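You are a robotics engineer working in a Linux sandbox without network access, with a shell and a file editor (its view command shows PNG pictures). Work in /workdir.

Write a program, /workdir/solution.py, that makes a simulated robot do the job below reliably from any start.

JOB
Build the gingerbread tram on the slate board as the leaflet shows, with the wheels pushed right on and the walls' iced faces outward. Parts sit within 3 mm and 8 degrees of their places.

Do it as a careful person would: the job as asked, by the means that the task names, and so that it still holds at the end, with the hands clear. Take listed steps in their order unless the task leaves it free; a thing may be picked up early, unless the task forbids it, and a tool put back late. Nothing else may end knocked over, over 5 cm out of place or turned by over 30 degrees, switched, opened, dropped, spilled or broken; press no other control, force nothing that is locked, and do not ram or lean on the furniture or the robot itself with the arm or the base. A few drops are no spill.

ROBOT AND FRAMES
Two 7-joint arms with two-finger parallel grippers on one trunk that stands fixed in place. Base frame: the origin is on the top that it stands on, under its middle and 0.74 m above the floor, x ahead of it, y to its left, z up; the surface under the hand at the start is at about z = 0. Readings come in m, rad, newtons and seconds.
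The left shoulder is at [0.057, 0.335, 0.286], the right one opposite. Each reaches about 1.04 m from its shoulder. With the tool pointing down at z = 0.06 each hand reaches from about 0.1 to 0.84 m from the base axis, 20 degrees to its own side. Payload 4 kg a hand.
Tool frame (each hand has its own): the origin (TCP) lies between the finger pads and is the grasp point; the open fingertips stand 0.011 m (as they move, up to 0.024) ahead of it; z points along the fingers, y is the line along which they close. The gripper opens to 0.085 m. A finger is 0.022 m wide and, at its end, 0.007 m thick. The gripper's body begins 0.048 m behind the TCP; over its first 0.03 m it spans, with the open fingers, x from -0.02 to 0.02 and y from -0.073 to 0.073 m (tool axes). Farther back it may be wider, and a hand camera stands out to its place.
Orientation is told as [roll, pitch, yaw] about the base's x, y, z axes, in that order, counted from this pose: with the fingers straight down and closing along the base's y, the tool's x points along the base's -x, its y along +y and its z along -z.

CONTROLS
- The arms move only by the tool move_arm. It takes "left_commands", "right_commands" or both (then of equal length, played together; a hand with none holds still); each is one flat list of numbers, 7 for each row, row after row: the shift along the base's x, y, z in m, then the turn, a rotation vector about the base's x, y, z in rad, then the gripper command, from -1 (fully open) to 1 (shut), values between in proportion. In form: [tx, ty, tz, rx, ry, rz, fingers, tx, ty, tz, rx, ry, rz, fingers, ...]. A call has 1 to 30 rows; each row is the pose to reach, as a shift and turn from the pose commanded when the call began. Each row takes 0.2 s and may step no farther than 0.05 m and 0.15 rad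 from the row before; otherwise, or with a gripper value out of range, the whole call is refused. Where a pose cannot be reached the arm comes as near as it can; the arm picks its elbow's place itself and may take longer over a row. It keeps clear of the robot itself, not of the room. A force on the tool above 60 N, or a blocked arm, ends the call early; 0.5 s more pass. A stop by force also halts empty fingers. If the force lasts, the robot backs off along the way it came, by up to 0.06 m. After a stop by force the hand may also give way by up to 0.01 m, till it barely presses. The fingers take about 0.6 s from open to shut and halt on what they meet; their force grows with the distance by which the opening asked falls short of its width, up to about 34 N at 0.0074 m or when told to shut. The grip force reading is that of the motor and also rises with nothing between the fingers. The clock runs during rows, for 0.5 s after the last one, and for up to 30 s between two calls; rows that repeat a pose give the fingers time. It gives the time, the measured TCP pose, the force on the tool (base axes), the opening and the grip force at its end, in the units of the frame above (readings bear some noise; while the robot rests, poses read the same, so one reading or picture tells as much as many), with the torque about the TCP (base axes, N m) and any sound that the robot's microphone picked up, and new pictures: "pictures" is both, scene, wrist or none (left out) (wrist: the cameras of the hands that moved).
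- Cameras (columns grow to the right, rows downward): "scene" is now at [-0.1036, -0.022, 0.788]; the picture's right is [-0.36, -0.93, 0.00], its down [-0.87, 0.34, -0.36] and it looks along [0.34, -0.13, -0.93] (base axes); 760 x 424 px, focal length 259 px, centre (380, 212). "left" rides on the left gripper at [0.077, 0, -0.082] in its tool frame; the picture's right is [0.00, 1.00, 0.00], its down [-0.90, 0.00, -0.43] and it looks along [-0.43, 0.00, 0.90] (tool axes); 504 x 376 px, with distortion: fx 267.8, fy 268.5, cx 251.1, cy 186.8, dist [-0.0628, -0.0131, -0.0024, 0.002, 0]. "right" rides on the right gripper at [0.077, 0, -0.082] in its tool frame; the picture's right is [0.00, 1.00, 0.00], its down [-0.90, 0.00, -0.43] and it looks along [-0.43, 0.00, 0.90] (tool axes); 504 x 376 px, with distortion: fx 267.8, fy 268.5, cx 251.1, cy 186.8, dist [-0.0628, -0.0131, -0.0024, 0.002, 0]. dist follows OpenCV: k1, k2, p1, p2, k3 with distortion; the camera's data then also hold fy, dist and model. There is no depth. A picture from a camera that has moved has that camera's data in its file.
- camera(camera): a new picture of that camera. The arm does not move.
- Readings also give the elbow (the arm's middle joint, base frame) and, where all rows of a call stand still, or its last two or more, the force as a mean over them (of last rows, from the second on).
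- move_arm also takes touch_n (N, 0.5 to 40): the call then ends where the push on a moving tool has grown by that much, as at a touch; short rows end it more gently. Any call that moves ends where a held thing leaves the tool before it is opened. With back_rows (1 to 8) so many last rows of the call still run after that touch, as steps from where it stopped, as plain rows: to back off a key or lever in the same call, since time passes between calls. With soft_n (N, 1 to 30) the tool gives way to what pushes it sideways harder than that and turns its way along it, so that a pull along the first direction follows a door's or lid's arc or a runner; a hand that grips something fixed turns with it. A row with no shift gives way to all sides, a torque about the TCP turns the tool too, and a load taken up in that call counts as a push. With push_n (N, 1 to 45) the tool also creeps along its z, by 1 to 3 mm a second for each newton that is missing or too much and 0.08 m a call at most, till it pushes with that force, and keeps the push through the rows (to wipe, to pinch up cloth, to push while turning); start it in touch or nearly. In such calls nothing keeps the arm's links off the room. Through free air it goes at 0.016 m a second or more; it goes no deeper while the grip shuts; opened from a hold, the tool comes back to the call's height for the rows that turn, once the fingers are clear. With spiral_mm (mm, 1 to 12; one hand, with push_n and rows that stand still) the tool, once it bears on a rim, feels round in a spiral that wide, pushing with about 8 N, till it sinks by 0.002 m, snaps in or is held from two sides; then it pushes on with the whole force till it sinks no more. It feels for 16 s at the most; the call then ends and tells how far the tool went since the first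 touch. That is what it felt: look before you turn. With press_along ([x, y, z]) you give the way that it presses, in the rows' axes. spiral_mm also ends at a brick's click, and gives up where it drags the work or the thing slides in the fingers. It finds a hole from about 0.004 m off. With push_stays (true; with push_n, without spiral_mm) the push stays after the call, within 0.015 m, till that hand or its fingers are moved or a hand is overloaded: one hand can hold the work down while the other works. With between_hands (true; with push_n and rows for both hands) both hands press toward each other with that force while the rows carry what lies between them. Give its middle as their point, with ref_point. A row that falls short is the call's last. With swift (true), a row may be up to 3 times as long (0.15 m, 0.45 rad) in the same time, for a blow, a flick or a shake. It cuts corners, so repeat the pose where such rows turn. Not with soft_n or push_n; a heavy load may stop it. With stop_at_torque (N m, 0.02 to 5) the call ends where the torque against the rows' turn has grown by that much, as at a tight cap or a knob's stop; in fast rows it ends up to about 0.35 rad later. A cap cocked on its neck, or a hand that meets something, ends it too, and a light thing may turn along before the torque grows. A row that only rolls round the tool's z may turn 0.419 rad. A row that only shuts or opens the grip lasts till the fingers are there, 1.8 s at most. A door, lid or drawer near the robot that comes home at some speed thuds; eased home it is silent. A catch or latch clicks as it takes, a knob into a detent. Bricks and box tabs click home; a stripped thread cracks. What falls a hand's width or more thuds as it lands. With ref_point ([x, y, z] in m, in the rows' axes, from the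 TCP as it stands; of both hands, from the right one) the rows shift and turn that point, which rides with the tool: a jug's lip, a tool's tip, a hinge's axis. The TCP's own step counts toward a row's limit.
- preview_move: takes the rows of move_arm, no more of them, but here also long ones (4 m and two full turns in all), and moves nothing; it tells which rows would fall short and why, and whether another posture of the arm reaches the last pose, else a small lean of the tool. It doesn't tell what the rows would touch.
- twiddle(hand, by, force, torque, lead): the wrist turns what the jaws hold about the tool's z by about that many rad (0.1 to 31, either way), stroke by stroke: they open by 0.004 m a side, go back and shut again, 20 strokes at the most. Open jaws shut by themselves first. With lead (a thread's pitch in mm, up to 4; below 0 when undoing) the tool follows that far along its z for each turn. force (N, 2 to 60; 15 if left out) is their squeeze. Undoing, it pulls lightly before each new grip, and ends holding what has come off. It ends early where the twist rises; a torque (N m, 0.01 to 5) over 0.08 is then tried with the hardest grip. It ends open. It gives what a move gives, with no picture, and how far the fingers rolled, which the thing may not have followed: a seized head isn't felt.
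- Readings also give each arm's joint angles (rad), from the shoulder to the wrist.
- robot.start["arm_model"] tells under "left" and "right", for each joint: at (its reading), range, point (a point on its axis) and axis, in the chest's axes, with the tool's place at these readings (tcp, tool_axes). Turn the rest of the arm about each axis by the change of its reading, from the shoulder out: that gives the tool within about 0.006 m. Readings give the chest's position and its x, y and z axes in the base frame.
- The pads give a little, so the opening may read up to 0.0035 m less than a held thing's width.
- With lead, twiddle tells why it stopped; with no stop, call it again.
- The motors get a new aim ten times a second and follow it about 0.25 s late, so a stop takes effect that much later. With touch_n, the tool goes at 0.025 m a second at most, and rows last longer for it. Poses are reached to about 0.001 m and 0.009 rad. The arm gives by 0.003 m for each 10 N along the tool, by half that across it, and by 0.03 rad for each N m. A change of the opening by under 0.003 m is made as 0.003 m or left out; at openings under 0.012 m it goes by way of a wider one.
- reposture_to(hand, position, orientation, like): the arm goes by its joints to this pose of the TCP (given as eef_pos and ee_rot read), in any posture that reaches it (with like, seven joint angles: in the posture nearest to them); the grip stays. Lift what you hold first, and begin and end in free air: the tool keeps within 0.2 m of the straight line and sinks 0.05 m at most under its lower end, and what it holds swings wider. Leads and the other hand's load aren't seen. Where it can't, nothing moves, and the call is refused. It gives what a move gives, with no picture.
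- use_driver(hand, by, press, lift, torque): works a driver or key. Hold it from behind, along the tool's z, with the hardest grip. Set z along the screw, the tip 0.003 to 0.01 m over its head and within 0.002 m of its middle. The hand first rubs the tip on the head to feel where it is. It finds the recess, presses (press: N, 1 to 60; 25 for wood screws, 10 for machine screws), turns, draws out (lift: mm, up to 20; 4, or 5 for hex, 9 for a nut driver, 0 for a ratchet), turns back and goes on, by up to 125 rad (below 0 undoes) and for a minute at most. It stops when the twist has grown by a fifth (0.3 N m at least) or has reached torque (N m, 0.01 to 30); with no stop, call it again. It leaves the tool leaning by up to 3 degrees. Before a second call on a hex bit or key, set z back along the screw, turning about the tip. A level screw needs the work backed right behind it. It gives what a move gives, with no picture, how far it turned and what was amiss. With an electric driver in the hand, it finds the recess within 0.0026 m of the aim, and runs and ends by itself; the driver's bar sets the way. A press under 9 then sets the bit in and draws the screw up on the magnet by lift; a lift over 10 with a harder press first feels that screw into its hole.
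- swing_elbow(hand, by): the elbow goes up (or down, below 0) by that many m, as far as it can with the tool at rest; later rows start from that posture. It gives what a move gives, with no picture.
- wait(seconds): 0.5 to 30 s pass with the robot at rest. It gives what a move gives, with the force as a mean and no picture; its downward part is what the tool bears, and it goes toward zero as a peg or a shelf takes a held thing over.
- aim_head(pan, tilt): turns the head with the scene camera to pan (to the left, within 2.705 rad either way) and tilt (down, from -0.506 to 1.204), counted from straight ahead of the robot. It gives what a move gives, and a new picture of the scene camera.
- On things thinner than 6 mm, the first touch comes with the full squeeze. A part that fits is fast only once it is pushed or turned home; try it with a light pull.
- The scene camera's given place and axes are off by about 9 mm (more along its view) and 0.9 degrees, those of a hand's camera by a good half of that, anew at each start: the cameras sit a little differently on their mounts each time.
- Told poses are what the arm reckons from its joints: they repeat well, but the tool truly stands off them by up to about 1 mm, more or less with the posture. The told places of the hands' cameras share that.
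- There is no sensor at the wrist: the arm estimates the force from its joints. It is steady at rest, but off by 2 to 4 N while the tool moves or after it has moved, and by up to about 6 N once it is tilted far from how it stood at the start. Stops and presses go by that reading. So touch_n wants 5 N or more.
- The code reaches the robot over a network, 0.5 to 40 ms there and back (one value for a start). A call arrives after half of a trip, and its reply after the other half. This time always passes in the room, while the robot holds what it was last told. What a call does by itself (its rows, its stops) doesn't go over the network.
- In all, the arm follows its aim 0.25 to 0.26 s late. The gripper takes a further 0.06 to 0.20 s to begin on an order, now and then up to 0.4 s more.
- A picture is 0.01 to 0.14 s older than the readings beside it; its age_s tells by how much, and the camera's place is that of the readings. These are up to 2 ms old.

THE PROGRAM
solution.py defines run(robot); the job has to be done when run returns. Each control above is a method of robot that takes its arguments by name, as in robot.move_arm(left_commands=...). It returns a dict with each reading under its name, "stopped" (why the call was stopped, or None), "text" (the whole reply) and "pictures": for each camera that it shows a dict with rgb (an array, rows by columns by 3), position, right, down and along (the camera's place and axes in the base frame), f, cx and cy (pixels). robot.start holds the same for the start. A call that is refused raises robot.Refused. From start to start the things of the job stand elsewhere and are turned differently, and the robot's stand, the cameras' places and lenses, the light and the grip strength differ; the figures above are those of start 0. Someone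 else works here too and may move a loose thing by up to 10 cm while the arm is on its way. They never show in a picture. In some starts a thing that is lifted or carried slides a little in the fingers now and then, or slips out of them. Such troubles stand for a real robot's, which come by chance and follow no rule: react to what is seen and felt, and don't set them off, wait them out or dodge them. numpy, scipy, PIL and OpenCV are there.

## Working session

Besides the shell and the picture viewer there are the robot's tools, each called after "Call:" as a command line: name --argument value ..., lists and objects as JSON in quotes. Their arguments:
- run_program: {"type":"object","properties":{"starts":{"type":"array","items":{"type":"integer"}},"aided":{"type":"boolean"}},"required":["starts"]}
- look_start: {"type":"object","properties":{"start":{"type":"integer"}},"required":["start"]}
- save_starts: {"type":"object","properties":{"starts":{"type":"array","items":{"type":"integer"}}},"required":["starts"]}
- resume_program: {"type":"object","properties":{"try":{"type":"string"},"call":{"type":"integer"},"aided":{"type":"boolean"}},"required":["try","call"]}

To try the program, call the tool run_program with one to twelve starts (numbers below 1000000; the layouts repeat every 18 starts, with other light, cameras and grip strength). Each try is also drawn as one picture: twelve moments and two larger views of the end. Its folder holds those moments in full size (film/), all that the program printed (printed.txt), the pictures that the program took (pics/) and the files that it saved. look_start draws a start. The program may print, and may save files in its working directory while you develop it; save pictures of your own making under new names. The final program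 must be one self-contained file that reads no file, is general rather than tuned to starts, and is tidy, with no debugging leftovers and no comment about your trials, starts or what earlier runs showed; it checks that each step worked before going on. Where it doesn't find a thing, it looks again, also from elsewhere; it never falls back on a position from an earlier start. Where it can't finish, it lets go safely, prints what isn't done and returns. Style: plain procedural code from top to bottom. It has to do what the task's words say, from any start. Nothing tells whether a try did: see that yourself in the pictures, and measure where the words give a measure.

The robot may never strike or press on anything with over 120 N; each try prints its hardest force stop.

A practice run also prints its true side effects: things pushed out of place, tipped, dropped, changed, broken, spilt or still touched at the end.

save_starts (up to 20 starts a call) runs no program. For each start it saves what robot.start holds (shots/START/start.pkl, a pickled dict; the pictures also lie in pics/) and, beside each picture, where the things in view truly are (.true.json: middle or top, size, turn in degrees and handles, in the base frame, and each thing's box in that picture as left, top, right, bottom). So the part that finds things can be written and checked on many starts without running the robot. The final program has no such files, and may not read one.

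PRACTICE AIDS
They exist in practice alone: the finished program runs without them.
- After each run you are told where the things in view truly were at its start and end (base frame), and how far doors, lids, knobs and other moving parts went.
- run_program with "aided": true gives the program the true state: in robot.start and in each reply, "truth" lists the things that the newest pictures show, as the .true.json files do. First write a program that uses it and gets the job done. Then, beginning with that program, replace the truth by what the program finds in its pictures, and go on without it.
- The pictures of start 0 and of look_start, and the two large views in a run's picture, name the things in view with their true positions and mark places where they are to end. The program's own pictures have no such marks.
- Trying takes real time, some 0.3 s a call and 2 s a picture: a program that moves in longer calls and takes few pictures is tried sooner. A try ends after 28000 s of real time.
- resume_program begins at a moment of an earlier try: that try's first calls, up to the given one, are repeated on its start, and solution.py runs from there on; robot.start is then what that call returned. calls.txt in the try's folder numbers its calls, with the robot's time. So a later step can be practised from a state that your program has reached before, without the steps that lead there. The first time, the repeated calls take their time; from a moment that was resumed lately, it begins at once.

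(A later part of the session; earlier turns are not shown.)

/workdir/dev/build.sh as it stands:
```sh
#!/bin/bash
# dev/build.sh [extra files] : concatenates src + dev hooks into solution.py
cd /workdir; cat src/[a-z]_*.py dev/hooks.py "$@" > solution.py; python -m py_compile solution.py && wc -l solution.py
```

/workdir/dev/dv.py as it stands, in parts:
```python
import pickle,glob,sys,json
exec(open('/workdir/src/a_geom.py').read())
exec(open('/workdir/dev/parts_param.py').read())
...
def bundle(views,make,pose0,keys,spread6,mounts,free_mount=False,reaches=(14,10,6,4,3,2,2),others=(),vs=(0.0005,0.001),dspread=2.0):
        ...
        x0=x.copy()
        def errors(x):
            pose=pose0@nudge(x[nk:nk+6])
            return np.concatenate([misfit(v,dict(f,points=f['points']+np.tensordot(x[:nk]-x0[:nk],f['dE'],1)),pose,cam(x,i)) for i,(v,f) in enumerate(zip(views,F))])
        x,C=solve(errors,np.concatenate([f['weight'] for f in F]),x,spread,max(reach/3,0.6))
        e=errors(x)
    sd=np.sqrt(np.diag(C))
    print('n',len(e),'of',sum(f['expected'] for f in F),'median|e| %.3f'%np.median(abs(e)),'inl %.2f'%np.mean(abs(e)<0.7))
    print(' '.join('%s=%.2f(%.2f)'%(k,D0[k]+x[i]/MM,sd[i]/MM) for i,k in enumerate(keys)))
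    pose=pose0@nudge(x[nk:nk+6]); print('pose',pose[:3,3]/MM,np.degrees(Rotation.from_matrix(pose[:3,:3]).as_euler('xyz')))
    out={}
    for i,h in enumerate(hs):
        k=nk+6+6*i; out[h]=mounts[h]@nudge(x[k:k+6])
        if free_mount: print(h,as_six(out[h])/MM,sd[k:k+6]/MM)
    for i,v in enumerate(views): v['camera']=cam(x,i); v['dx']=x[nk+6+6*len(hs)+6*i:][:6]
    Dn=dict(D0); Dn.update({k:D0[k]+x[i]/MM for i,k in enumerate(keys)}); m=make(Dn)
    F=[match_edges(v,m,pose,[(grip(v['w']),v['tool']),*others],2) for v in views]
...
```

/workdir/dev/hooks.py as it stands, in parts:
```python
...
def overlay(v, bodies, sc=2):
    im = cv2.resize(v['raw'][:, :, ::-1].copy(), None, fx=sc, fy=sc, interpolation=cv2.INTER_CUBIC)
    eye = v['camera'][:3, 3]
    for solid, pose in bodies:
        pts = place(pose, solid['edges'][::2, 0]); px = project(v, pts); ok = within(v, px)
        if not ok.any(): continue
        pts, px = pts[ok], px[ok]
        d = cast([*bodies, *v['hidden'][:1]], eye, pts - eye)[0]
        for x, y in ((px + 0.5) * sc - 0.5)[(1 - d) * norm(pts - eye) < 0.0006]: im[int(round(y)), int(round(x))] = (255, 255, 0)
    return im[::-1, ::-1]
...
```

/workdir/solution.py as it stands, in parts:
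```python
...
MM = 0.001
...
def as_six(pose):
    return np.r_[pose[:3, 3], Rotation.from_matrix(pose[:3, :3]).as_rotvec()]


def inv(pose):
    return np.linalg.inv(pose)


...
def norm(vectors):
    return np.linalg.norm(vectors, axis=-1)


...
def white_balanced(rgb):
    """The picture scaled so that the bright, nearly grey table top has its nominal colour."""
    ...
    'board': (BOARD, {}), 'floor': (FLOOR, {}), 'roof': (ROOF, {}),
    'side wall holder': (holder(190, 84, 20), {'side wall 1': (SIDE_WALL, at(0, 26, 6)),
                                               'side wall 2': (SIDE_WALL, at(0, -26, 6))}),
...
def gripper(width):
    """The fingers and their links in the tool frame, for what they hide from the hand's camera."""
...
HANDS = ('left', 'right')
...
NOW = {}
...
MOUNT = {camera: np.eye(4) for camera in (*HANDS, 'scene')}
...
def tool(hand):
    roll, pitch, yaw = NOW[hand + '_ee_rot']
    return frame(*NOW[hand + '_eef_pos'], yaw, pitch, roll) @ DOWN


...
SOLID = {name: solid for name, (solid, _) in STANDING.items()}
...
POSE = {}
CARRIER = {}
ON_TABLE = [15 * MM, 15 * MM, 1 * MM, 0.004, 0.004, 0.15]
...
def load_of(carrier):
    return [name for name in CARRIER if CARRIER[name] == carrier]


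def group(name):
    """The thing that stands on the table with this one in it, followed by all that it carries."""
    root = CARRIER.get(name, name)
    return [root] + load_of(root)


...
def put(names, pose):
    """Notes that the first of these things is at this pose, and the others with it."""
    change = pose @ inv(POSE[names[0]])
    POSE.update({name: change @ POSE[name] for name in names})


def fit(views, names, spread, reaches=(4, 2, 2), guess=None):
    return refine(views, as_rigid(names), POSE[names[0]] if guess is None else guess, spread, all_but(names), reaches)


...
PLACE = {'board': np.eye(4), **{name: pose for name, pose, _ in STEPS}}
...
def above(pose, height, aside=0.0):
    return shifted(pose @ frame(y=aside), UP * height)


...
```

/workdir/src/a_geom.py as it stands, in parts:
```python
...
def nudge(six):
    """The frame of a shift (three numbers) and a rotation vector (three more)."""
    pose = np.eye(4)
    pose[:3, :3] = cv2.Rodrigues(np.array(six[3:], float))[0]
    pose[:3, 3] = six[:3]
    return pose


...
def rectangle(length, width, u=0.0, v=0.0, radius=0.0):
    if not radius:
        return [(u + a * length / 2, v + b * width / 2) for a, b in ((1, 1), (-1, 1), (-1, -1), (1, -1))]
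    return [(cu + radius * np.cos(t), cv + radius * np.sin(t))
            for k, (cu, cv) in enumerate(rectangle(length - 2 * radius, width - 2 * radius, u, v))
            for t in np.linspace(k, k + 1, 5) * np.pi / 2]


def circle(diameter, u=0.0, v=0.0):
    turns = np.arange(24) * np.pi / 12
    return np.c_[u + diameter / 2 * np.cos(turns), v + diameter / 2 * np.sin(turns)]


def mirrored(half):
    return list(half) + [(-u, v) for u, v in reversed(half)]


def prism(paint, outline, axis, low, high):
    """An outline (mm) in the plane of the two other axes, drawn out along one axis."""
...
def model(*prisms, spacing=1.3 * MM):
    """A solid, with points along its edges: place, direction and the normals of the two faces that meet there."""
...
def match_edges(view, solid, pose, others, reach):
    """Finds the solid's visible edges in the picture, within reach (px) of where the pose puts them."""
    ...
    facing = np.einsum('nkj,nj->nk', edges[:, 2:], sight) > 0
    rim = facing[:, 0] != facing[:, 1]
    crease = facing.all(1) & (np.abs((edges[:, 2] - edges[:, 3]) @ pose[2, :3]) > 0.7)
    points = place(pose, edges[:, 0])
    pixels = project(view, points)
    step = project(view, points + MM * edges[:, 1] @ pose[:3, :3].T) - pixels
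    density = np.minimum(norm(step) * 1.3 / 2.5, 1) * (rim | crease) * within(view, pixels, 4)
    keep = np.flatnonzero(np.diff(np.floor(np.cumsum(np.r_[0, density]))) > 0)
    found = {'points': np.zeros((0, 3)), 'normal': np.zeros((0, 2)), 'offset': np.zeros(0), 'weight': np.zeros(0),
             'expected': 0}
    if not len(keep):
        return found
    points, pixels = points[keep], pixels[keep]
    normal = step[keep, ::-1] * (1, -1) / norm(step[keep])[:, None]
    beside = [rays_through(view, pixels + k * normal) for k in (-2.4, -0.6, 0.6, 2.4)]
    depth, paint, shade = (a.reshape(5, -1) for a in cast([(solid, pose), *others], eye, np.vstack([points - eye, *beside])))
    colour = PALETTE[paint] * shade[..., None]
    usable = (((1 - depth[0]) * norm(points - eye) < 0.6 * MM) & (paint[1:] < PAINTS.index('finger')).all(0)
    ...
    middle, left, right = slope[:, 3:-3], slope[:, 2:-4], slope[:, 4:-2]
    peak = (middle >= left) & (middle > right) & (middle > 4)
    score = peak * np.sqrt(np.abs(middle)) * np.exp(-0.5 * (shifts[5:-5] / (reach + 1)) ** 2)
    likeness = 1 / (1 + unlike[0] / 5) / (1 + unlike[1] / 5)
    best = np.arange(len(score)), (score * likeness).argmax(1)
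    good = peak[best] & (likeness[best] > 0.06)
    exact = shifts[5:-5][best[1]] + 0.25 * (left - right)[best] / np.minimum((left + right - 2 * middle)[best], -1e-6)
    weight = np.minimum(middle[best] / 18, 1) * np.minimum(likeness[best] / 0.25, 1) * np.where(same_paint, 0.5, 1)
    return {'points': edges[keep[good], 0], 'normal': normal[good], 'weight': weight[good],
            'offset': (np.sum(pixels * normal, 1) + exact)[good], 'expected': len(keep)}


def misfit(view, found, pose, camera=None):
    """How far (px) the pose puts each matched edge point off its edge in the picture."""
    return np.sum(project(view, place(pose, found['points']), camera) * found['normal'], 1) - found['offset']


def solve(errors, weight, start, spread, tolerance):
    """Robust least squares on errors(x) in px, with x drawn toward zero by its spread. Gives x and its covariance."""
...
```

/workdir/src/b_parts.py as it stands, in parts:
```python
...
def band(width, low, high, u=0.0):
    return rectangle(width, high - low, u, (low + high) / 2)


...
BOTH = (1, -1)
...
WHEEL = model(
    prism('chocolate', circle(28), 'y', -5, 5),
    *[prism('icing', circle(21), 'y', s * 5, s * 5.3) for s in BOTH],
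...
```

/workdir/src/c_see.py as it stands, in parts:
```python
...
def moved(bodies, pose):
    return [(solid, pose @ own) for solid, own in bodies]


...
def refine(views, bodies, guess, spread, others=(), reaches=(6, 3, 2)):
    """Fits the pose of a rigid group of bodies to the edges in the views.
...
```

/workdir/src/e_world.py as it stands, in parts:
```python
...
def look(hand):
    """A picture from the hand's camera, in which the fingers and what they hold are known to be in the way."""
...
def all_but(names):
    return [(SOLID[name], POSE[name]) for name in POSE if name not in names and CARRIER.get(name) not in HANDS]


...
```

View /workdir/tmp/a.png

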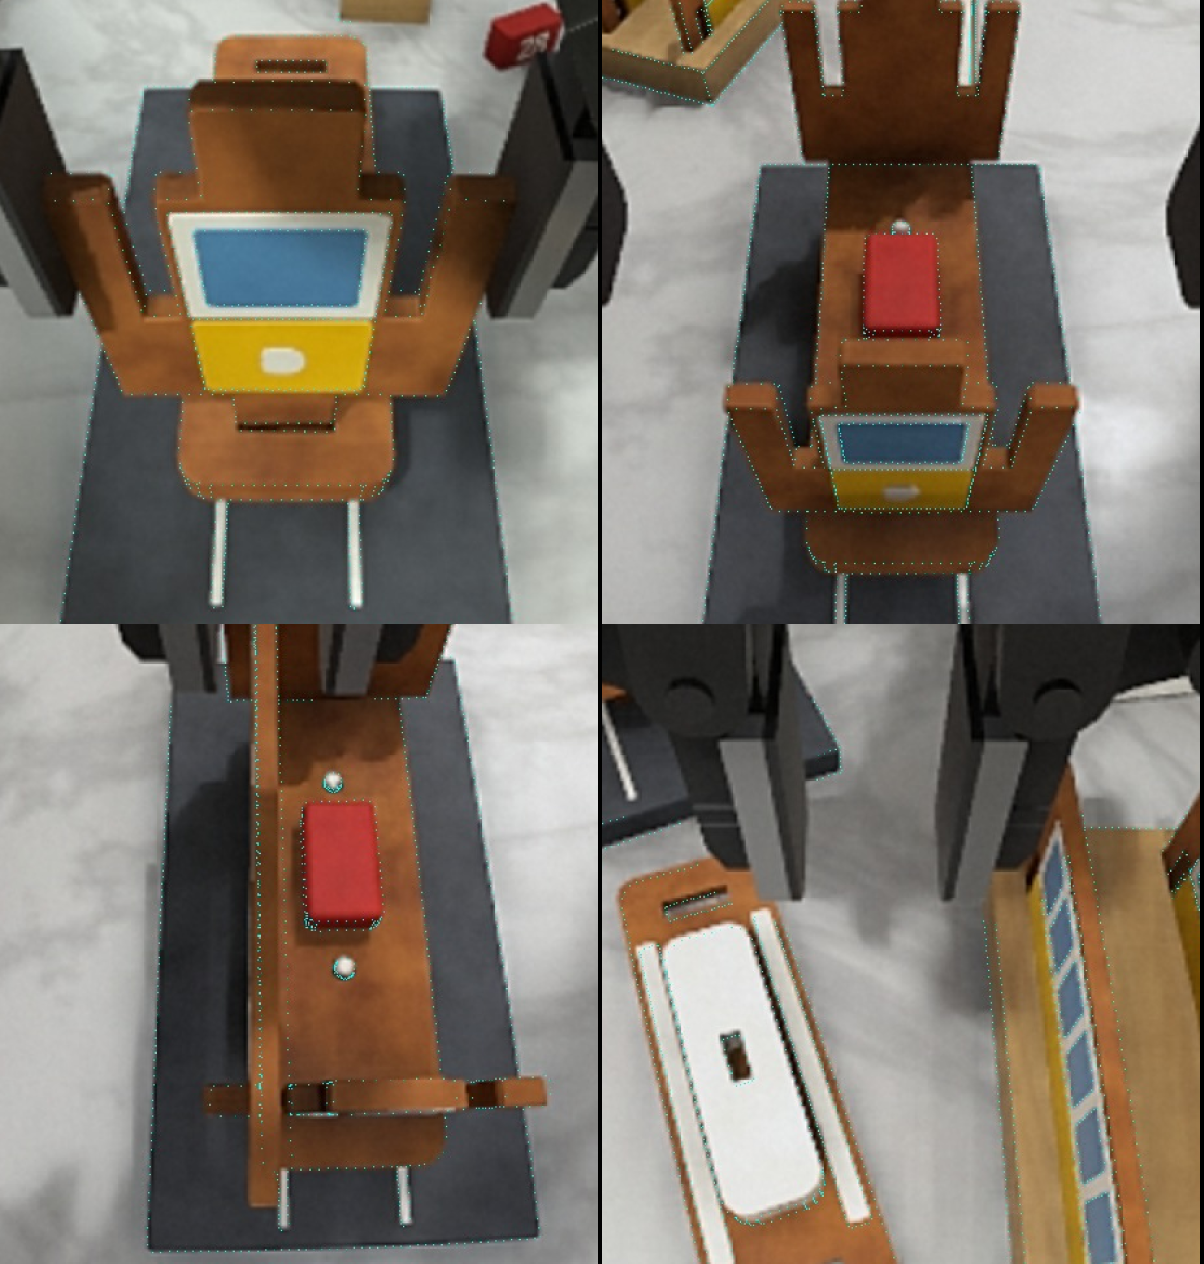

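```bash
cd /workdir; cat > dev/off.py <<'E'
import glob,sys
exec(open('/workdir/solution.py').read())
def load(pat):
    d=pickle.load(open(sorted(glob.glob('/workdir/runs/'+pat+'*.pkl'))[0],'rb'))
    for D,k in((POSE,'POSE'),(CARRIER,'CARRIER'),(MOUNT,'MOUNT'),(NOW,'NOW')): D.clear(); D.update(d[k])
    for v in d['views']:
        v['rgb']=white_balanced(v['raw']); v['hidden']=[]
        if 'tool' in v:
            h=v.get('hand') or min(HANDS,key=lambda h:norm(tool(h)[:3,3]-v['tool'][:3,3])); v['hand']=h
            v['fingers']=gripper(v.get('width',NOW[h+'_grip_width'])),v['tool']; v['hidden']=[v['fingers']]+[(SOLID[n],v['tool']@POSE[n]) for n in load_of(h)]
    return d['views']
E
cat > tmp/o1.py <<'E'
exec(open('/workdir/dev/off.py').read())
for f in ('s154','s161','s179','s208','s232','s239','s257'):
    V=load('017_start0/'+f)
    b=fit(V,['board'],ON_TABLE); put(group('board'),b['pose']); print(f,'board',b['pose'][2,3]/MM,b['share'])
    for n in load_of('board'):
        if n=='side wall 1': POSE[n]=above(POSE[n],0.03)
        r=fit(V,[n],[2*MM]*3+[0.03]*3,(6,3,2,2))
        if r['count']>20: print('   ',n,as_six(inv(POSE['board']@PLACE[n])@r['pose'])/MM,'%.2f'%r['share'],r['count'],r['doubt'][:3]/MM)
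E
python tmp/o1.py
```

```text
s154 board 0.41609420878365316 0.9718714121699197
    wheel 3 [  0.19   0.78  -0.55 -11.77   5.28   9.96] 0.71 53 [0.13 0.2  0.46]
    wheel 4 [ 0.15  0.6  -1.32 -1.76 -2.42 21.17] 0.73 57 [0.13 0.18 0.4 ]
s161 board -0.09151411581734052 0.976491862567812
    floor [ 0.17 -0.49  1.47 14.49 -1.52  0.85] 0.92 458 [0.05 0.06 0.1 ]
s179 board 0.4954119480980856 0.9752252252252253
    floor [ 0.94  0.16  1.39 -0.5  -0.5  -0.57] 0.97 587 [0.07 0.05 0.1 ]
s208 board 0.345306908271426 0.9604578563995838
    end wall 1 [-0.11  0.14  1.07 -1.24 -0.04  7.  ] 0.94 146 [0.12 0.49 0.24]
    floor [  0.08   0.07   1.88   0.73 -10.02  -0.57] 0.90 472 [0.07 0.1  0.22]
s232 board -0.03280901916492438 0.9948119325551232
    end wall 1 [ 0.26  0.31  0.22  2.31 -4.81  5.86] 0.99 191 [0.16 0.24 0.23]
    end wall 2 [ 0.45  0.52  0.58 -1.46  4.51 -1.78] 0.86 179 [0.31 0.2  0.26]
    floor [-0.48  0.17  1.31  2.59  4.16 -4.12] 0.82 525 [0.05 0.06 0.15]
s239 board 0.132485418807553 0.964516129032258
    side wall 1 [ -1.     0.22  28.69 -13.08  13.13 -20.98] 0.87 131 [1.58 0.96 1.3 ]
    end wall 1 [ 0.92  0.78 -0.07 -1.09 -9.52 -7.39] 0.98 48 [0.3  0.64 0.88]
    end wall 2 [ 1.04  0.15  0.37 -2.89  8.03  2.69] 0.77 57 [0.79 0.46 0.72]
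    floor [ -0.46  -0.23  -0.01 -18.69  41.85 -16.28] 0.75 176 [0.11 0.13 0.33]
s257 board 0.3313594841412266 0.9578488372093024
    side wall 1 [ -3.77   1.11  30.11  17.67   0.7  -14.16] 0.67 399 [0.11 0.09 0.12]
    end wall 1 [ 0.63  0.13  0.26  4.28  4.03 -6.79] 0.84 117 [0.35 0.21 0.45]
    end wall 2 [ 1.09  0.93  0.14 -0.67  2.79  2.  ] 0.98 139 [0.21 0.32 0.3 ]
    floor [-0.35 -0.06  0.94  8.68 -5.24 -7.18] 0.85 441 [0.06 0.06 0.14]
```

```bash
cd /workdir; python - <<'E'
s=open('/workdir/src/a_geom.py').read()
s=s.replace("""'weight': np.zeros(0),
             'expected': 0}""","""'weight': np.zeros(0),
             'contrast': np.zeros(0), 'expected': 0}""")
s=s.replace("""    return {'points': edges[keep[good], 0], 'normal': normal[good], 'weight': weight[good],
""","""    dark, light = (profile.sum(-1)[best[0], best[1] + k] + 1 for k in (1, 9))
    return {'points': edges[keep[good], 0], 'normal': normal[good], 'weight': weight[good],
            'contrast': ((light - dark) / (light + dark))[good],
""")
open('/workdir/src/a_geom.py','w').write(s)
E
dev/build.sh; cat > tmp/o2.py <<'E'
exec(open('/workdir/dev/off.py').read())
BOARD = SOLID['board']= model(
    prism('slate', rectangle(230, 130), 'z', 0, 14),
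    prism('ginger', rectangle(110, 28), 'z', 14, 46),
    *[prism('icing', rectangle(218, 3, 0, s * 20), 'z', 14, 15) for s in BOTH],
    *[prism('icing', circle(6, s * 32, 31.5), 'y', -29, 29) for s in BOTH],
    *[prism('icing', circle(6, s * 32), 'z', 46, 58.3) for s in BOTH])
def fb(V,n):
    pose=fit(V,[n],[2*MM]*3+[0.03]*3,(6,3,2,2))['pose']
    F=[match_edges(v,SOLID[n],pose,all_but([n])+v['hidden'],2) for v in V]
    def errors(x): return np.concatenate([misfit(v,f,pose@nudge(x[:6]))-x[6]*f['contrast'] for v,f in zip(V,F)])
    w=np.concatenate([f['weight'] for f in F])
    x,C=solve(errors,w,np.zeros(7),np.array([3*MM]*3+[0.03]*3+[3]),0.6)
    return pose,pose@nudge(x[:6]),x[6],C[6,6]**.5,np.median(abs(errors(x*0))),np.median(abs(errors(x)))
for f,names in (('s051',['board']),('s101',['board']),('s142',['floor']),('s154',['board']),('s161',['board','floor']),('s167',['end wall 1']),('s179',['board','floor']),('s208',['board','floor','end wall 1']),('s232',['board','floor']),('s271',['roof'])):
    V=load('017_start0/'+f)
    for n in names:
        a,b,bias,sd,e0,e1=fb(V,n); print(f,V[0]['hand'],n,'z %.2f -> %.2f bias %.2f(%.2f) err %.3f %.3f'%(a[2,3]/MM,b[2,3]/MM,bias,sd,e0,e1))
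E
python tmp/o2.py
```

```text
946 solution.py
s051 right board z 0.48 -> 0.33 bias -0.41(0.05) err 0.328 0.285
s101 right board z 0.37 -> 0.36 bias -0.01(0.04) err 0.392 0.392
s142 left floor z 1.58 -> 1.58 bias -0.06(0.06) err 0.193 0.179
s154 left board z 0.33 -> 0.34 bias 0.03(0.04) err 0.174 0.171
s161 left board z -0.30 -> -0.36 bias -0.08(0.08) err 0.166 0.165
s161 left floor z 47.38 -> 47.40 bias -0.06(0.12) err 0.144 0.136
s167 left end wall 1 z 23.05 -> 23.24 bias 0.40(0.09) err 0.345 0.348
s179 left board z 0.23 -> 0.28 bias 0.06(0.08) err 0.214 0.211
s179 left floor z 47.90 -> 47.92 bias -0.05(0.09) err 0.175 0.179
s208 right board z 0.11 -> -0.02 bias -0.13(0.07) err 0.205 0.204
s208 right floor z 48.05 -> 48.16 bias -0.03(0.09) err 0.215 0.224
s208 right end wall 1 z 57.35 -> 57.48 bias 0.45(0.12) err 0.348 0.220
s232 right board z -0.37 -> -0.46 bias -0.06(0.09) err 0.197 0.196
s232 right floor z 47.36 -> 47.44 bias -0.04(0.19) err 0.340 0.332
s271 right roof z 1.39 -> 1.39 bias -0.22(0.04) err 0.174 0.171
```

```bash
cd /workdir; cat >> dev/off.py <<'E'
def zoom(v,bodies,box,sc=5):
    """turned picture, box in turned 1x px"""
    im=overlay(v,bodies,sc); x0,y0,x1,y1=[t*sc for t in box]; return im[y0:y1,x0:x1]
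def mont(ims,out='/workdir/tmp/a.png',cols=1):
    H=max(i.shape[0] for i in ims);W=max(i.shape[1] for i in ims)
    ims=[cv2.copyMakeBorder(np.ascontiguousarray(i),0,H-i.shape[0],0,W-i.shape[1],0) for i in ims]
    while len(ims)%cols: ims.append(np.zeros_like(ims[0]))
    cv2.imwrite(out,np.vstack([np.hstack(ims[i:i+cols]) for i in range(0,len(ims),cols)]))
E
sed -i 's/im\[int(round(y)), int(round(x))\] = (255, 255, 0)/im[int(round(y)):int(round(y)) + 1 + (sc > 3), int(round(x)):int(round(x)) + 1 + (sc > 3)] = (255, 255, 0)/' dev/hooks.py; dev/build.sh
cat > tmp/o3.py <<'E'
exec(open('/workdir/dev/off.py').read())
V=load('017_start0/s161'); put(group('board'),fit(V,['board'],ON_TABLE)['pose']); a=zoom(V[0],all_but([]),(100,110,400,230))
V=load('017_start0/s179'); put(group('board'),fit(V,['board'],ON_TABLE)['pose']); b=zoom(V[0],all_but([]),(200,70,500,210))
mont([a,b])
E
python tmp/o3.py
```

```text
946 solution.py
```

View /workdir/tmp/a.png

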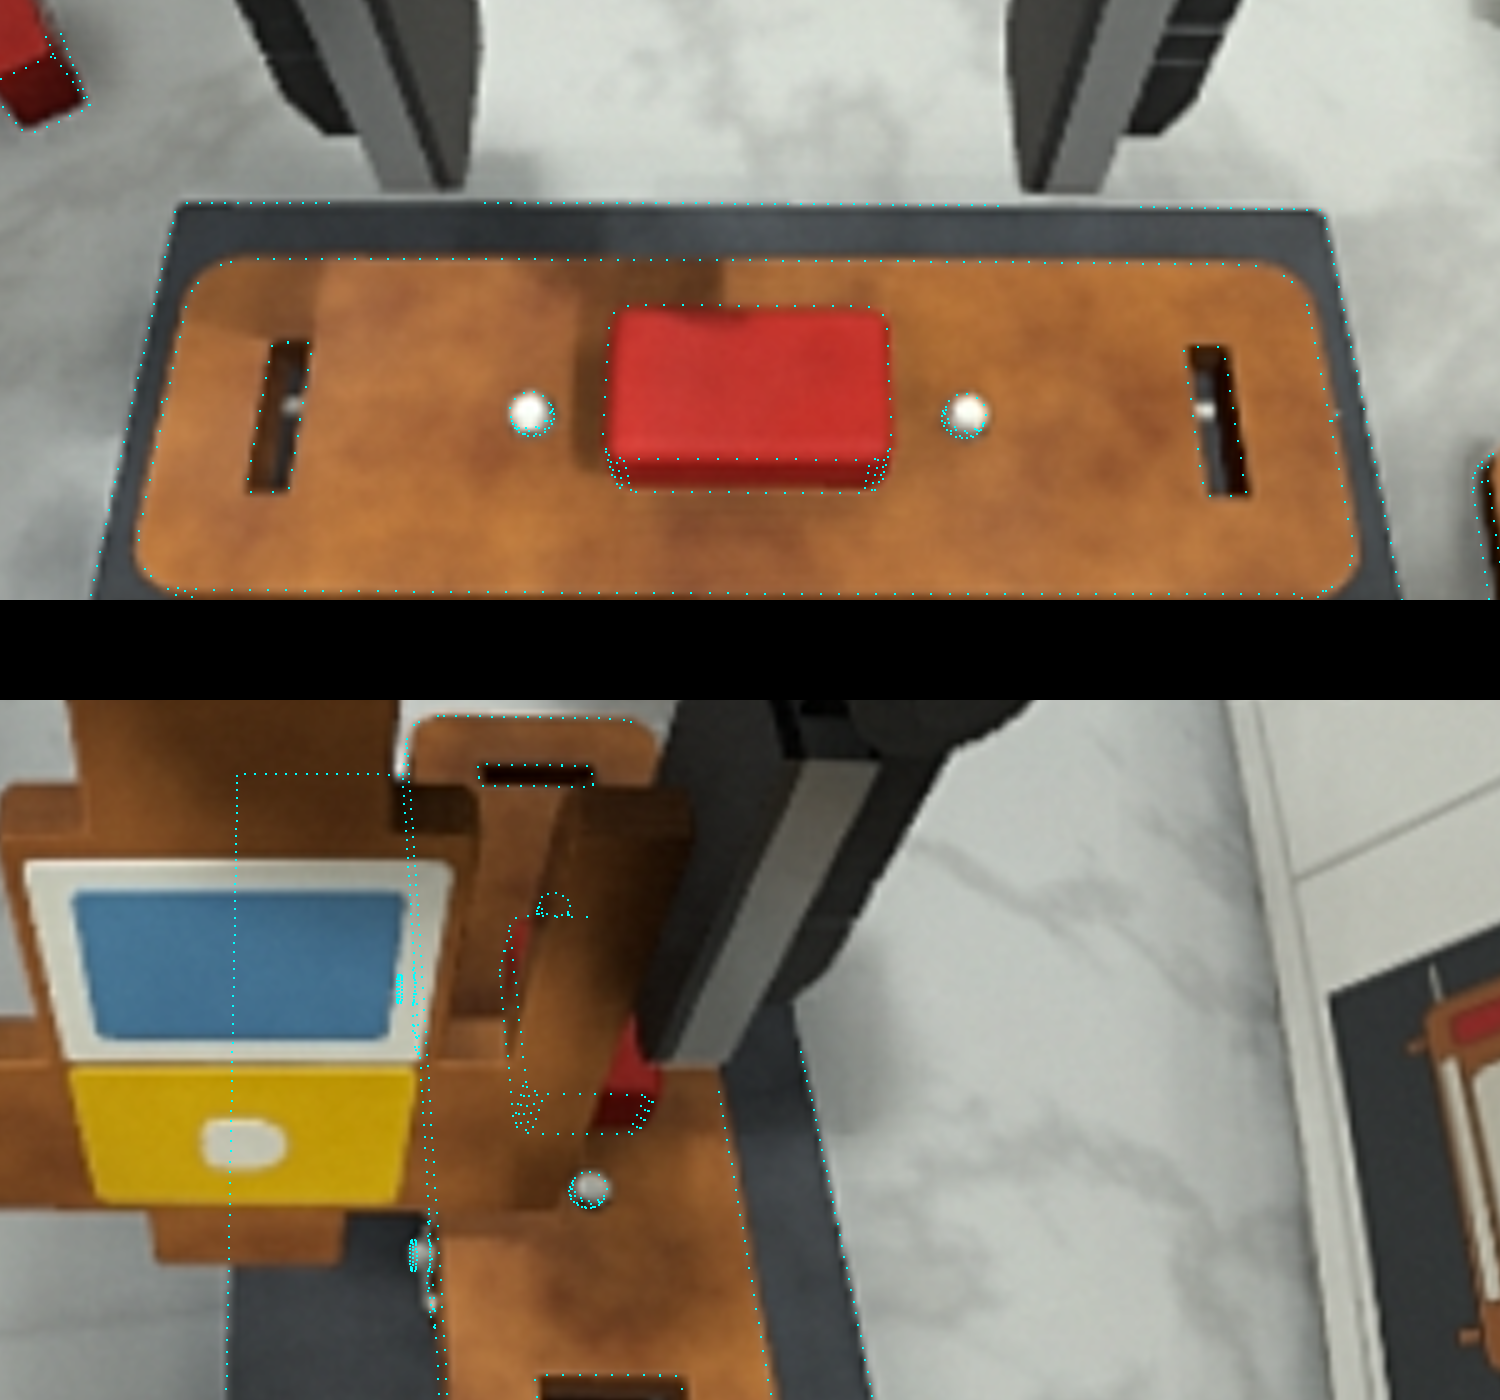

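```bash
cd /workdir; cat > dev/dims.py <<'E'
exec(open('/workdir/dev/off.py').read())
def sets_for(name, pats):
    """each set: views, start pose, others, spread"""
    out=[]
    for pat in pats:
      for f in sorted(glob.glob('/workdir/runs/'+pat+'*.pkl')):
        V=load(f[len('/workdir/runs/'):-4])
        if name not in POSE or 'tool' not in V[0]: continue
        if CARRIER.get(name) in HANDS:
            t=V[-1]['tool']; W=[]
            for v in V:
                c=t@inv(v['tool']); W.append(dict(v,camera=c@v['camera'],hidden=moved([v['fingers']]+all_but([name]),c)))
            out.append(dict(f=f[-28:-4],V=W,pose=t@POSE[name],others=[],held=True))
        else:
            if name not in f.replace('_',' ') and CARRIER.get(name,name)!='board': continue
            out.append(dict(f=f[-28:-4],V=V,pose=POSE[name],others=all_but([name]),held=False))
    return out
def dims(make,D,keys,sets,minshare=0.6,verbose=True,vs=(0.15*MM,0.0006)):
    D=dict(D); keep=[]
    for s in sets:
        r=refine(s['V'],[(make(D),np.eye(4))],s['pose'],[2*MM]*3+[0.03]*3,s['others'],(5,3,2))
        if r['share']>minshare and r['count']>30: s['start']=s['pose']; s['pose']=r['pose']; keep.append(s)
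    nk=len(keys)
    for it in range(3):
        m=make(D); E=m['edges'][:,0]; dE=[]
        for k in keys:
            for eps in(1e-5,-1e-5):
                e2=make({**D,k:D[k]+eps})['edges'][:,0]
                if e2.shape==E.shape: break
            dE.append((e2-E)/eps)
        dE=np.array(dE); look={tuple(p):i for i,p in enumerate(E)}
        H=np.eye(nk)/1.5**2; g=np.zeros(nk); res=[]
        for s in keep:
            F=[match_edges(v,m,s['pose'],s['others']+v['hidden'],2) for v in s['V']]
            dd=[dE[:,[look[tuple(p)] for p in f['points']]] for f in F]; nv=len(F)
            def errors(x):
                return np.concatenate([misfit(v,dict(f,points=f['points']+np.tensordot(x[:nk]/MM,d,1)),s['pose']@nudge(x[nk:nk+6]),v['camera']@nudge(x[nk+6+6*i:][:6])) for i,(v,f,d) in enumerate(zip(s['V'],F,dd))])
            spread=np.r_[[1e-9]*nk,[2*MM]*3,[0.03]*3,([vs[0]]*3+[vs[1]]*3)*nv]; w=np.concatenate([f['weight'] for f in F])
            x,_=solve(errors,w,np.zeros(len(spread)),spread,0.6); e=errors(x); res.append(e)
            spread[:nk]=MM; J=np.array([(errors(x+1e-6*u)-e)/1e-6 for u in np.eye(len(x))]).T*spread
            t=(w/0.6/(1+(e/0.6)**2))**2; N=J.T@(J*t[:,None]); b=J.T@(t*e); N[nk:,nk:]+=np.eye(len(x)-nk); b[nk:]+=(x/spread)[nk:]
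            K=N[:nk,nk:]@np.linalg.inv(N[nk:,nk:]); H+=N[:nk,:nk]-K@N[nk:,:nk]; g+=b[:nk]-K@b[nk:]
            s['pose']=s['pose']@nudge(x[nk:nk+6])
        st=-np.linalg.solve(H,g)
        for k,d in zip(keys,st): D[k]+=d
    print(len(keep),'sets; median %.3f'%np.median(abs(np.concatenate(res))),' '.join('%s=%.2f(%.2f)'%(k,D[k],s) for k,s in zip(keys,np.diag(np.linalg.inv(H))**.5)))
    if verbose:
        for s in keep: print('   ',s['f'],s['held'],as_six(inv(s['start'])@s['pose'])/MM,'z %.2f'%(s['pose'][2,3]/MM))
    return D
def mk_floor(D): return model(
    prism('ginger', rectangle(D['L'], D['W'], radius=D['r']), 'z', 10-D['t'], 10),
    prism('red', rectangle(D['sl'], D['sw'], radius=3), 'z', 10, D['sh']),
    *[prism('hollow', circle(D['hd'], s * D['hx']), 'z', 10, 10.02) for s in BOTH],
    *[prism('hollow', rectangle(D['ow'], D['ol'], s * D['ox']), 'z', 10, 10.02) for s in BOTH])
D_floor=dict(L=176,W=54,r=8,t=10,sl=39.7,sw=23.8,sh=22.8,hd=6.4,hx=32.1,ow=6.3,ol=24.4,ox=70.1)
def mk_board(D): return model(
    prism('slate', rectangle(D['L'], D['W']), 'z', D['z0'], D['z1']),
    prism('ginger', rectangle(D['cl'], D['cw']), 'z', D['z1'], 46),
    *[prism('icing', rectangle(D['rl'], D['rw'], 0, s * D['ry']), 'z', D['z1'], D['rz']) for s in BOTH],
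    *[prism('icing', circle(D['ad'], s * D['ax'], D['az']), 'y', -D['ay'], D['ay']) for s in BOTH],
    *[prism('icing', circle(D['pd'], s * D['px']), 'z', 46, D['pz']) for s in BOTH])
D_board=dict(L=230,W=129.8,z0=0,z1=13.9,cl=110.2,cw=27.7,rl=218,rw=3.2,ry=20.1,rz=14.9,ad=5.9,ax=32.2,az=31.5,ay=28.9,pd=6,px=32.2,pz=58.3)
def mk_wheel(D): return model(
    prism('chocolate', circle(D['d']), 'y', -D['t'], D['t']),
    *[prism('icing', circle(D['ro']), 'y', s * D['t'], s * (D['t']+0.3)) for s in BOTH],
    *[prism('chocolate', circle(D['ri']), 'y', s * D['t'], s * (D['t']+0.32)) for s in BOTH])
D_wheel=dict(d=28,t=5,ro=21,ri=15.6)
def mk_end(D): return model(
    prism('ginger', mirrored([(D['bw'], D['bz']), (D['bw'], 0), (D['W'], 0), (D['W'], D['H']), (D['so'], D['H']), (D['so'], D['sz']), (D['si'], D['sz']),
                              (D['si'], D['H']), (D['tw'], D['H']), (D['tw'], D['tz'])]), 'y', -D['t'], D['t']),
    prism('icing', band(D['iw'], D['m'], D['ih']), 'y', D['t'], D['iy']),
    prism('blue', band(D['ww'], D['w0'], D['w1']), 'y', D['t'], D['iy']+0.02),
    prism('yellow', band(D['iw'], D['y0'], D['m']), 'y', D['t'], D['iy']))
D_end=dict(bw=12,bz=-14,W=37,H=59.8,so=26.6,sz=30,si=19.5,tw=12,tz=75.8,t=3,iw=35.7,m=29,ih=57,iy=3.2,ww=28.2,w0=33.2,w1=53.2,y0=2.3)
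def mk_side(D): return model(
    prism('ginger', mirrored([(D['si'], 0), (D['si'], D['sz']), (D['so'], D['sz']), (D['so'], 0), (D['L'], 0), (D['L'], D['H'])]), 'y', -D['t'], D['t']),
    prism('icing', band(D['iw'], D['m'], D['ih']), 'y', D['t'], D['iy']),
    *[prism('blue', band(D['ww'], D['w0'], D['w1'], k * D['p']), 'y', D['t'], D['iy']+0.02) for k in np.arange(6) - 2.5],
    prism('yellow', band(D['iw'], D['y0'], D['m']), 'y', D['t'], D['iy']))
D_side=dict(si=66.5,sz=30,so=73.6,L=84,H=59.8,t=3,iw=129,m=29.5,ih=57,iy=3.2,ww=15.7,w0=33.6,w1=53.2,p=20.67,y0=2.3)
def mk_roof(D): return model(
    prism('ginger', rectangle(D['L'], D['W'], radius=D['r']), 'z', 6-D['t'], 6),
    prism('icing', rectangle(D['cl'], D['cw'], radius=8), 'z', 6, D['ch']),
    prism('hollow', rectangle(D['pl'], D['pw']), 'z', D['ch'], D['ch']+0.02),
    *[prism('icing', rectangle(D['sl'], D['sw'], 0, s * D['sy']), 'z', 6, D['sz']) for s in BOTH],
    *[prism('hollow', rectangle(D['ow'], D['ol'], s * D['ox']), 'z', 6, 6.02) for s in BOTH])
D_roof=dict(L=176,W=56,r=8,t=6,cl=96.4,cw=30.4,ch=20,pl=16.4,pw=6.5,sl=116.2,sw=7.2,sy=21.5,sz=6.3,ow=6.8,ol=24.9,ox=70.1)
E
cat > tmp/o4.py <<'E'
exec(open('/workdir/dev/dims.py').read())
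P=['017_start0/s']
dims(mk_board,D_board,list(D_board),sets_for('board',['017_start0/s0','017_start0/s1']),verbose=False)
dims(mk_floor,D_floor,list(D_floor),sets_for('floor',P))
dims(mk_wheel,D_wheel,list(D_wheel),sum([sets_for('wheel %d'%k,['017_start0/s*wheel_%d'%k]) for k in (1,2,3,4)],[]))
dims(mk_end,D_end,list(D_end),sum([sets_for('end wall %d'%k,P) for k in (1,2)],[]))
E
time python tmp/o4.py
```

```text
14 sets; median 0.213 L=229.28(0.18) W=129.57(0.11) z0=0.27(0.08) z1=14.06(0.05) cl=109.70(0.11) cw=27.38(0.07) rl=216.85(0.22) rw=2.82(0.02) ry=19.96(0.02) rz=14.98(0.06) ad=5.86(0.05) ax=32.06(0.04) az=31.78(0.09) ay=28.57(0.07) pd=5.98(0.05) px=32.19(0.04) pz=58.26(0.07)
12 sets; median 0.174 L=175.75(0.21) W=54.10(0.08) r=7.95(0.09) t=10.35(0.07) sl=39.20(0.09) sw=23.57(0.07) sh=22.75(0.09) hd=6.19(0.09) hx=31.93(0.07) ow=6.30(0.04) ol=24.48(0.09) ox=69.94(0.09)
    7_start0/s142_floor_pick False [-0.04  0.06  0.14  5.42 -0.66  0.27] z 1.72
    _start0/s154_floor_place True [-0.17 -0.18 -0.04 -2.78 -1.63 -0.79] z 64.01
    _start0/s161_floor_check False [ 0.2  -0.6   1.75  8.88 -0.97  0.85] z 47.66
    t0/s179_end_wall_1_place False [ 0.61  0.09  0.86 -0.72 -3.08 -0.56] z 47.84
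    t0/s189_end_wall_1_check False [ 1.03  0.03  1.68 -1.03 -6.54  1.97] z 47.91
    rt0/s196_end_wall_2_pick False [-0.33 -0.6  -0.59  7.77 -4.71  9.72] z 45.64
    t0/s208_end_wall_2_place False [ -0.03   0.02   1.68   5.23 -17.66  -0.37] z 48.37
    t0/s214_end_wall_2_check False [-0.89  0.21  1.72  9.72  3.81 -2.68] z 48.31
    0/s232_side_wall_1_place False [-0.29  0.17  1.13  2.42  6.86 -3.78] z 47.62
    0/s239_side_wall_1_check False [ -0.07   0.44   2.34  -3.53 -24.91  -1.58] z 48.72
    0/s257_side_wall_2_place False [ 0.13 -0.25  0.44 -3.08 -5.01 -4.7 ] z 47.42
    0/s265_side_wall_2_check False [-0.02 -0.23  1.95 -4.35 17.41  2.56] z 49.04
12 sets; median 0.188 d=27.79(0.11) t=5.16(0.03) ro=21.03(0.07) ri=16.46(0.06)
    start0/s039_wheel_1_pick False [-0.08  0.07  0.32  2.55 -2.74 -1.72] z 21.07
    tart0/s051_wheel_1_place True [-0.11 -0.38 -0.03 -4.89  1.39 -0.55] z 31.85
    tart0/s057_wheel_1_check False [-0.11  1.13  0.15 -0.45  0.55  1.72] z 31.98
    start0/s063_wheel_2_pick False [ 0.11  0.27 -0.2   0.97 -7.73 -1.11] z 19.91
    tart0/s075_wheel_2_place True [ 0.18 -0.15 -0.12 -4.07 12.18  1.79] z 32.07
    tart0/s083_wheel_2_check False [  0.07   1.18   0.03 -13.53  -7.83  11.35] z 32.13
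    start0/s089_wheel_3_pick False [ 0.01 -0.03  0.07 -0.44  8.09  0.41] z 20.71
    tart0/s101_wheel_3_place True [  0.1   -0.08   0.13  -6.19 -12.46  -2.33] z 31.73
    tart0/s111_wheel_3_check False [ 0.22  0.83 -0.63 12.43 -1.77  9.9 ] z 30.91
    start0/s117_wheel_4_pick False [-0.   -0.03  0.15 -4.57  2.15  2.62] z 20.72
    tart0/s129_wheel_4_place True [  0.1   -0.26  -0.25  -4.47 -15.34   2.38] z 31.75
    tart0/s135_wheel_4_check False [  0.26   0.51  -1.68  21.15 -17.22  15.02] z 30.03
14 sets; median 0.181 bw=11.87(0.08) bz=-14.29(0.16) W=36.76(0.06) H=60.17(0.18) so=26.74(0.05) sz=29.29(0.15) si=19.40(0.04) tw=11.87(0.03) tz=76.43(0.20) t=2.92(0.02) iw=35.29(0.07) m=29.61(0.13) ih=57.49(0.18) iy=2.93(0.03) ww=28.18(0.07) w0=33.17(0.14) w1=53.80(0.18) y0=2.19(0.12)
    rt0/s167_end_wall_1_pick False [-0.01  0.27 -0.17 -0.12  0.19 -2.51] z 22.92
    t0/s179_end_wall_1_place True [ -0.15  -0.02   0.43 -11.8   -0.96  -0.01] z 76.39
    t0/s189_end_wall_1_check False [ 0.01  0.67  1.09 -3.19 -0.69  1.07] z 56.94
    t0/s208_end_wall_2_place False [-0.01  0.22  1.03 10.49 -0.14  0.03] z 57.56
    t0/s214_end_wall_2_check False [ 0.23 -0.22  0.45  0.49 -3.81 -2.58] z 57.34
    0/s232_side_wall_1_place False [ 0.32  0.68 -0.54  4.65 -4.74  0.22] z 56.46
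    0/s239_side_wall_1_check False [  0.87   0.75  -0.09   8.81 -13.86 -17.16] z 56.93
    rt0/s196_end_wall_2_pick False [ 0.03  0.18 -0.15 -2.48 -0.92 -2.66] z 22.95
    t0/s208_end_wall_2_place True [ 0.06  0.22  0.11 -8.64  0.28 -1.9 ] z 75.45
    t0/s214_end_wall_2_check False [ 0.35  0.32  0.52 -6.65  4.5  -5.14] z 56.81
    0/s232_side_wall_1_place False [ 0.57  0.22  0.64  3.38  2.13 -4.28] z 56.62
    0/s239_side_wall_1_check False [1.34 0.07 1.07 0.21 5.45 2.8 ] z 56.82
    0/s257_side_wall_2_place False [ 0.61  0.6  -0.67  1.64  5.69 -0.06] z 56.76
    0/s265_side_wall_2_check False [ 0.54  0.94 -0.91  9.32 18.29 14.23] z 56.91
real	0m26.107s
user	0m32.025s
sys	0m0.270s
```

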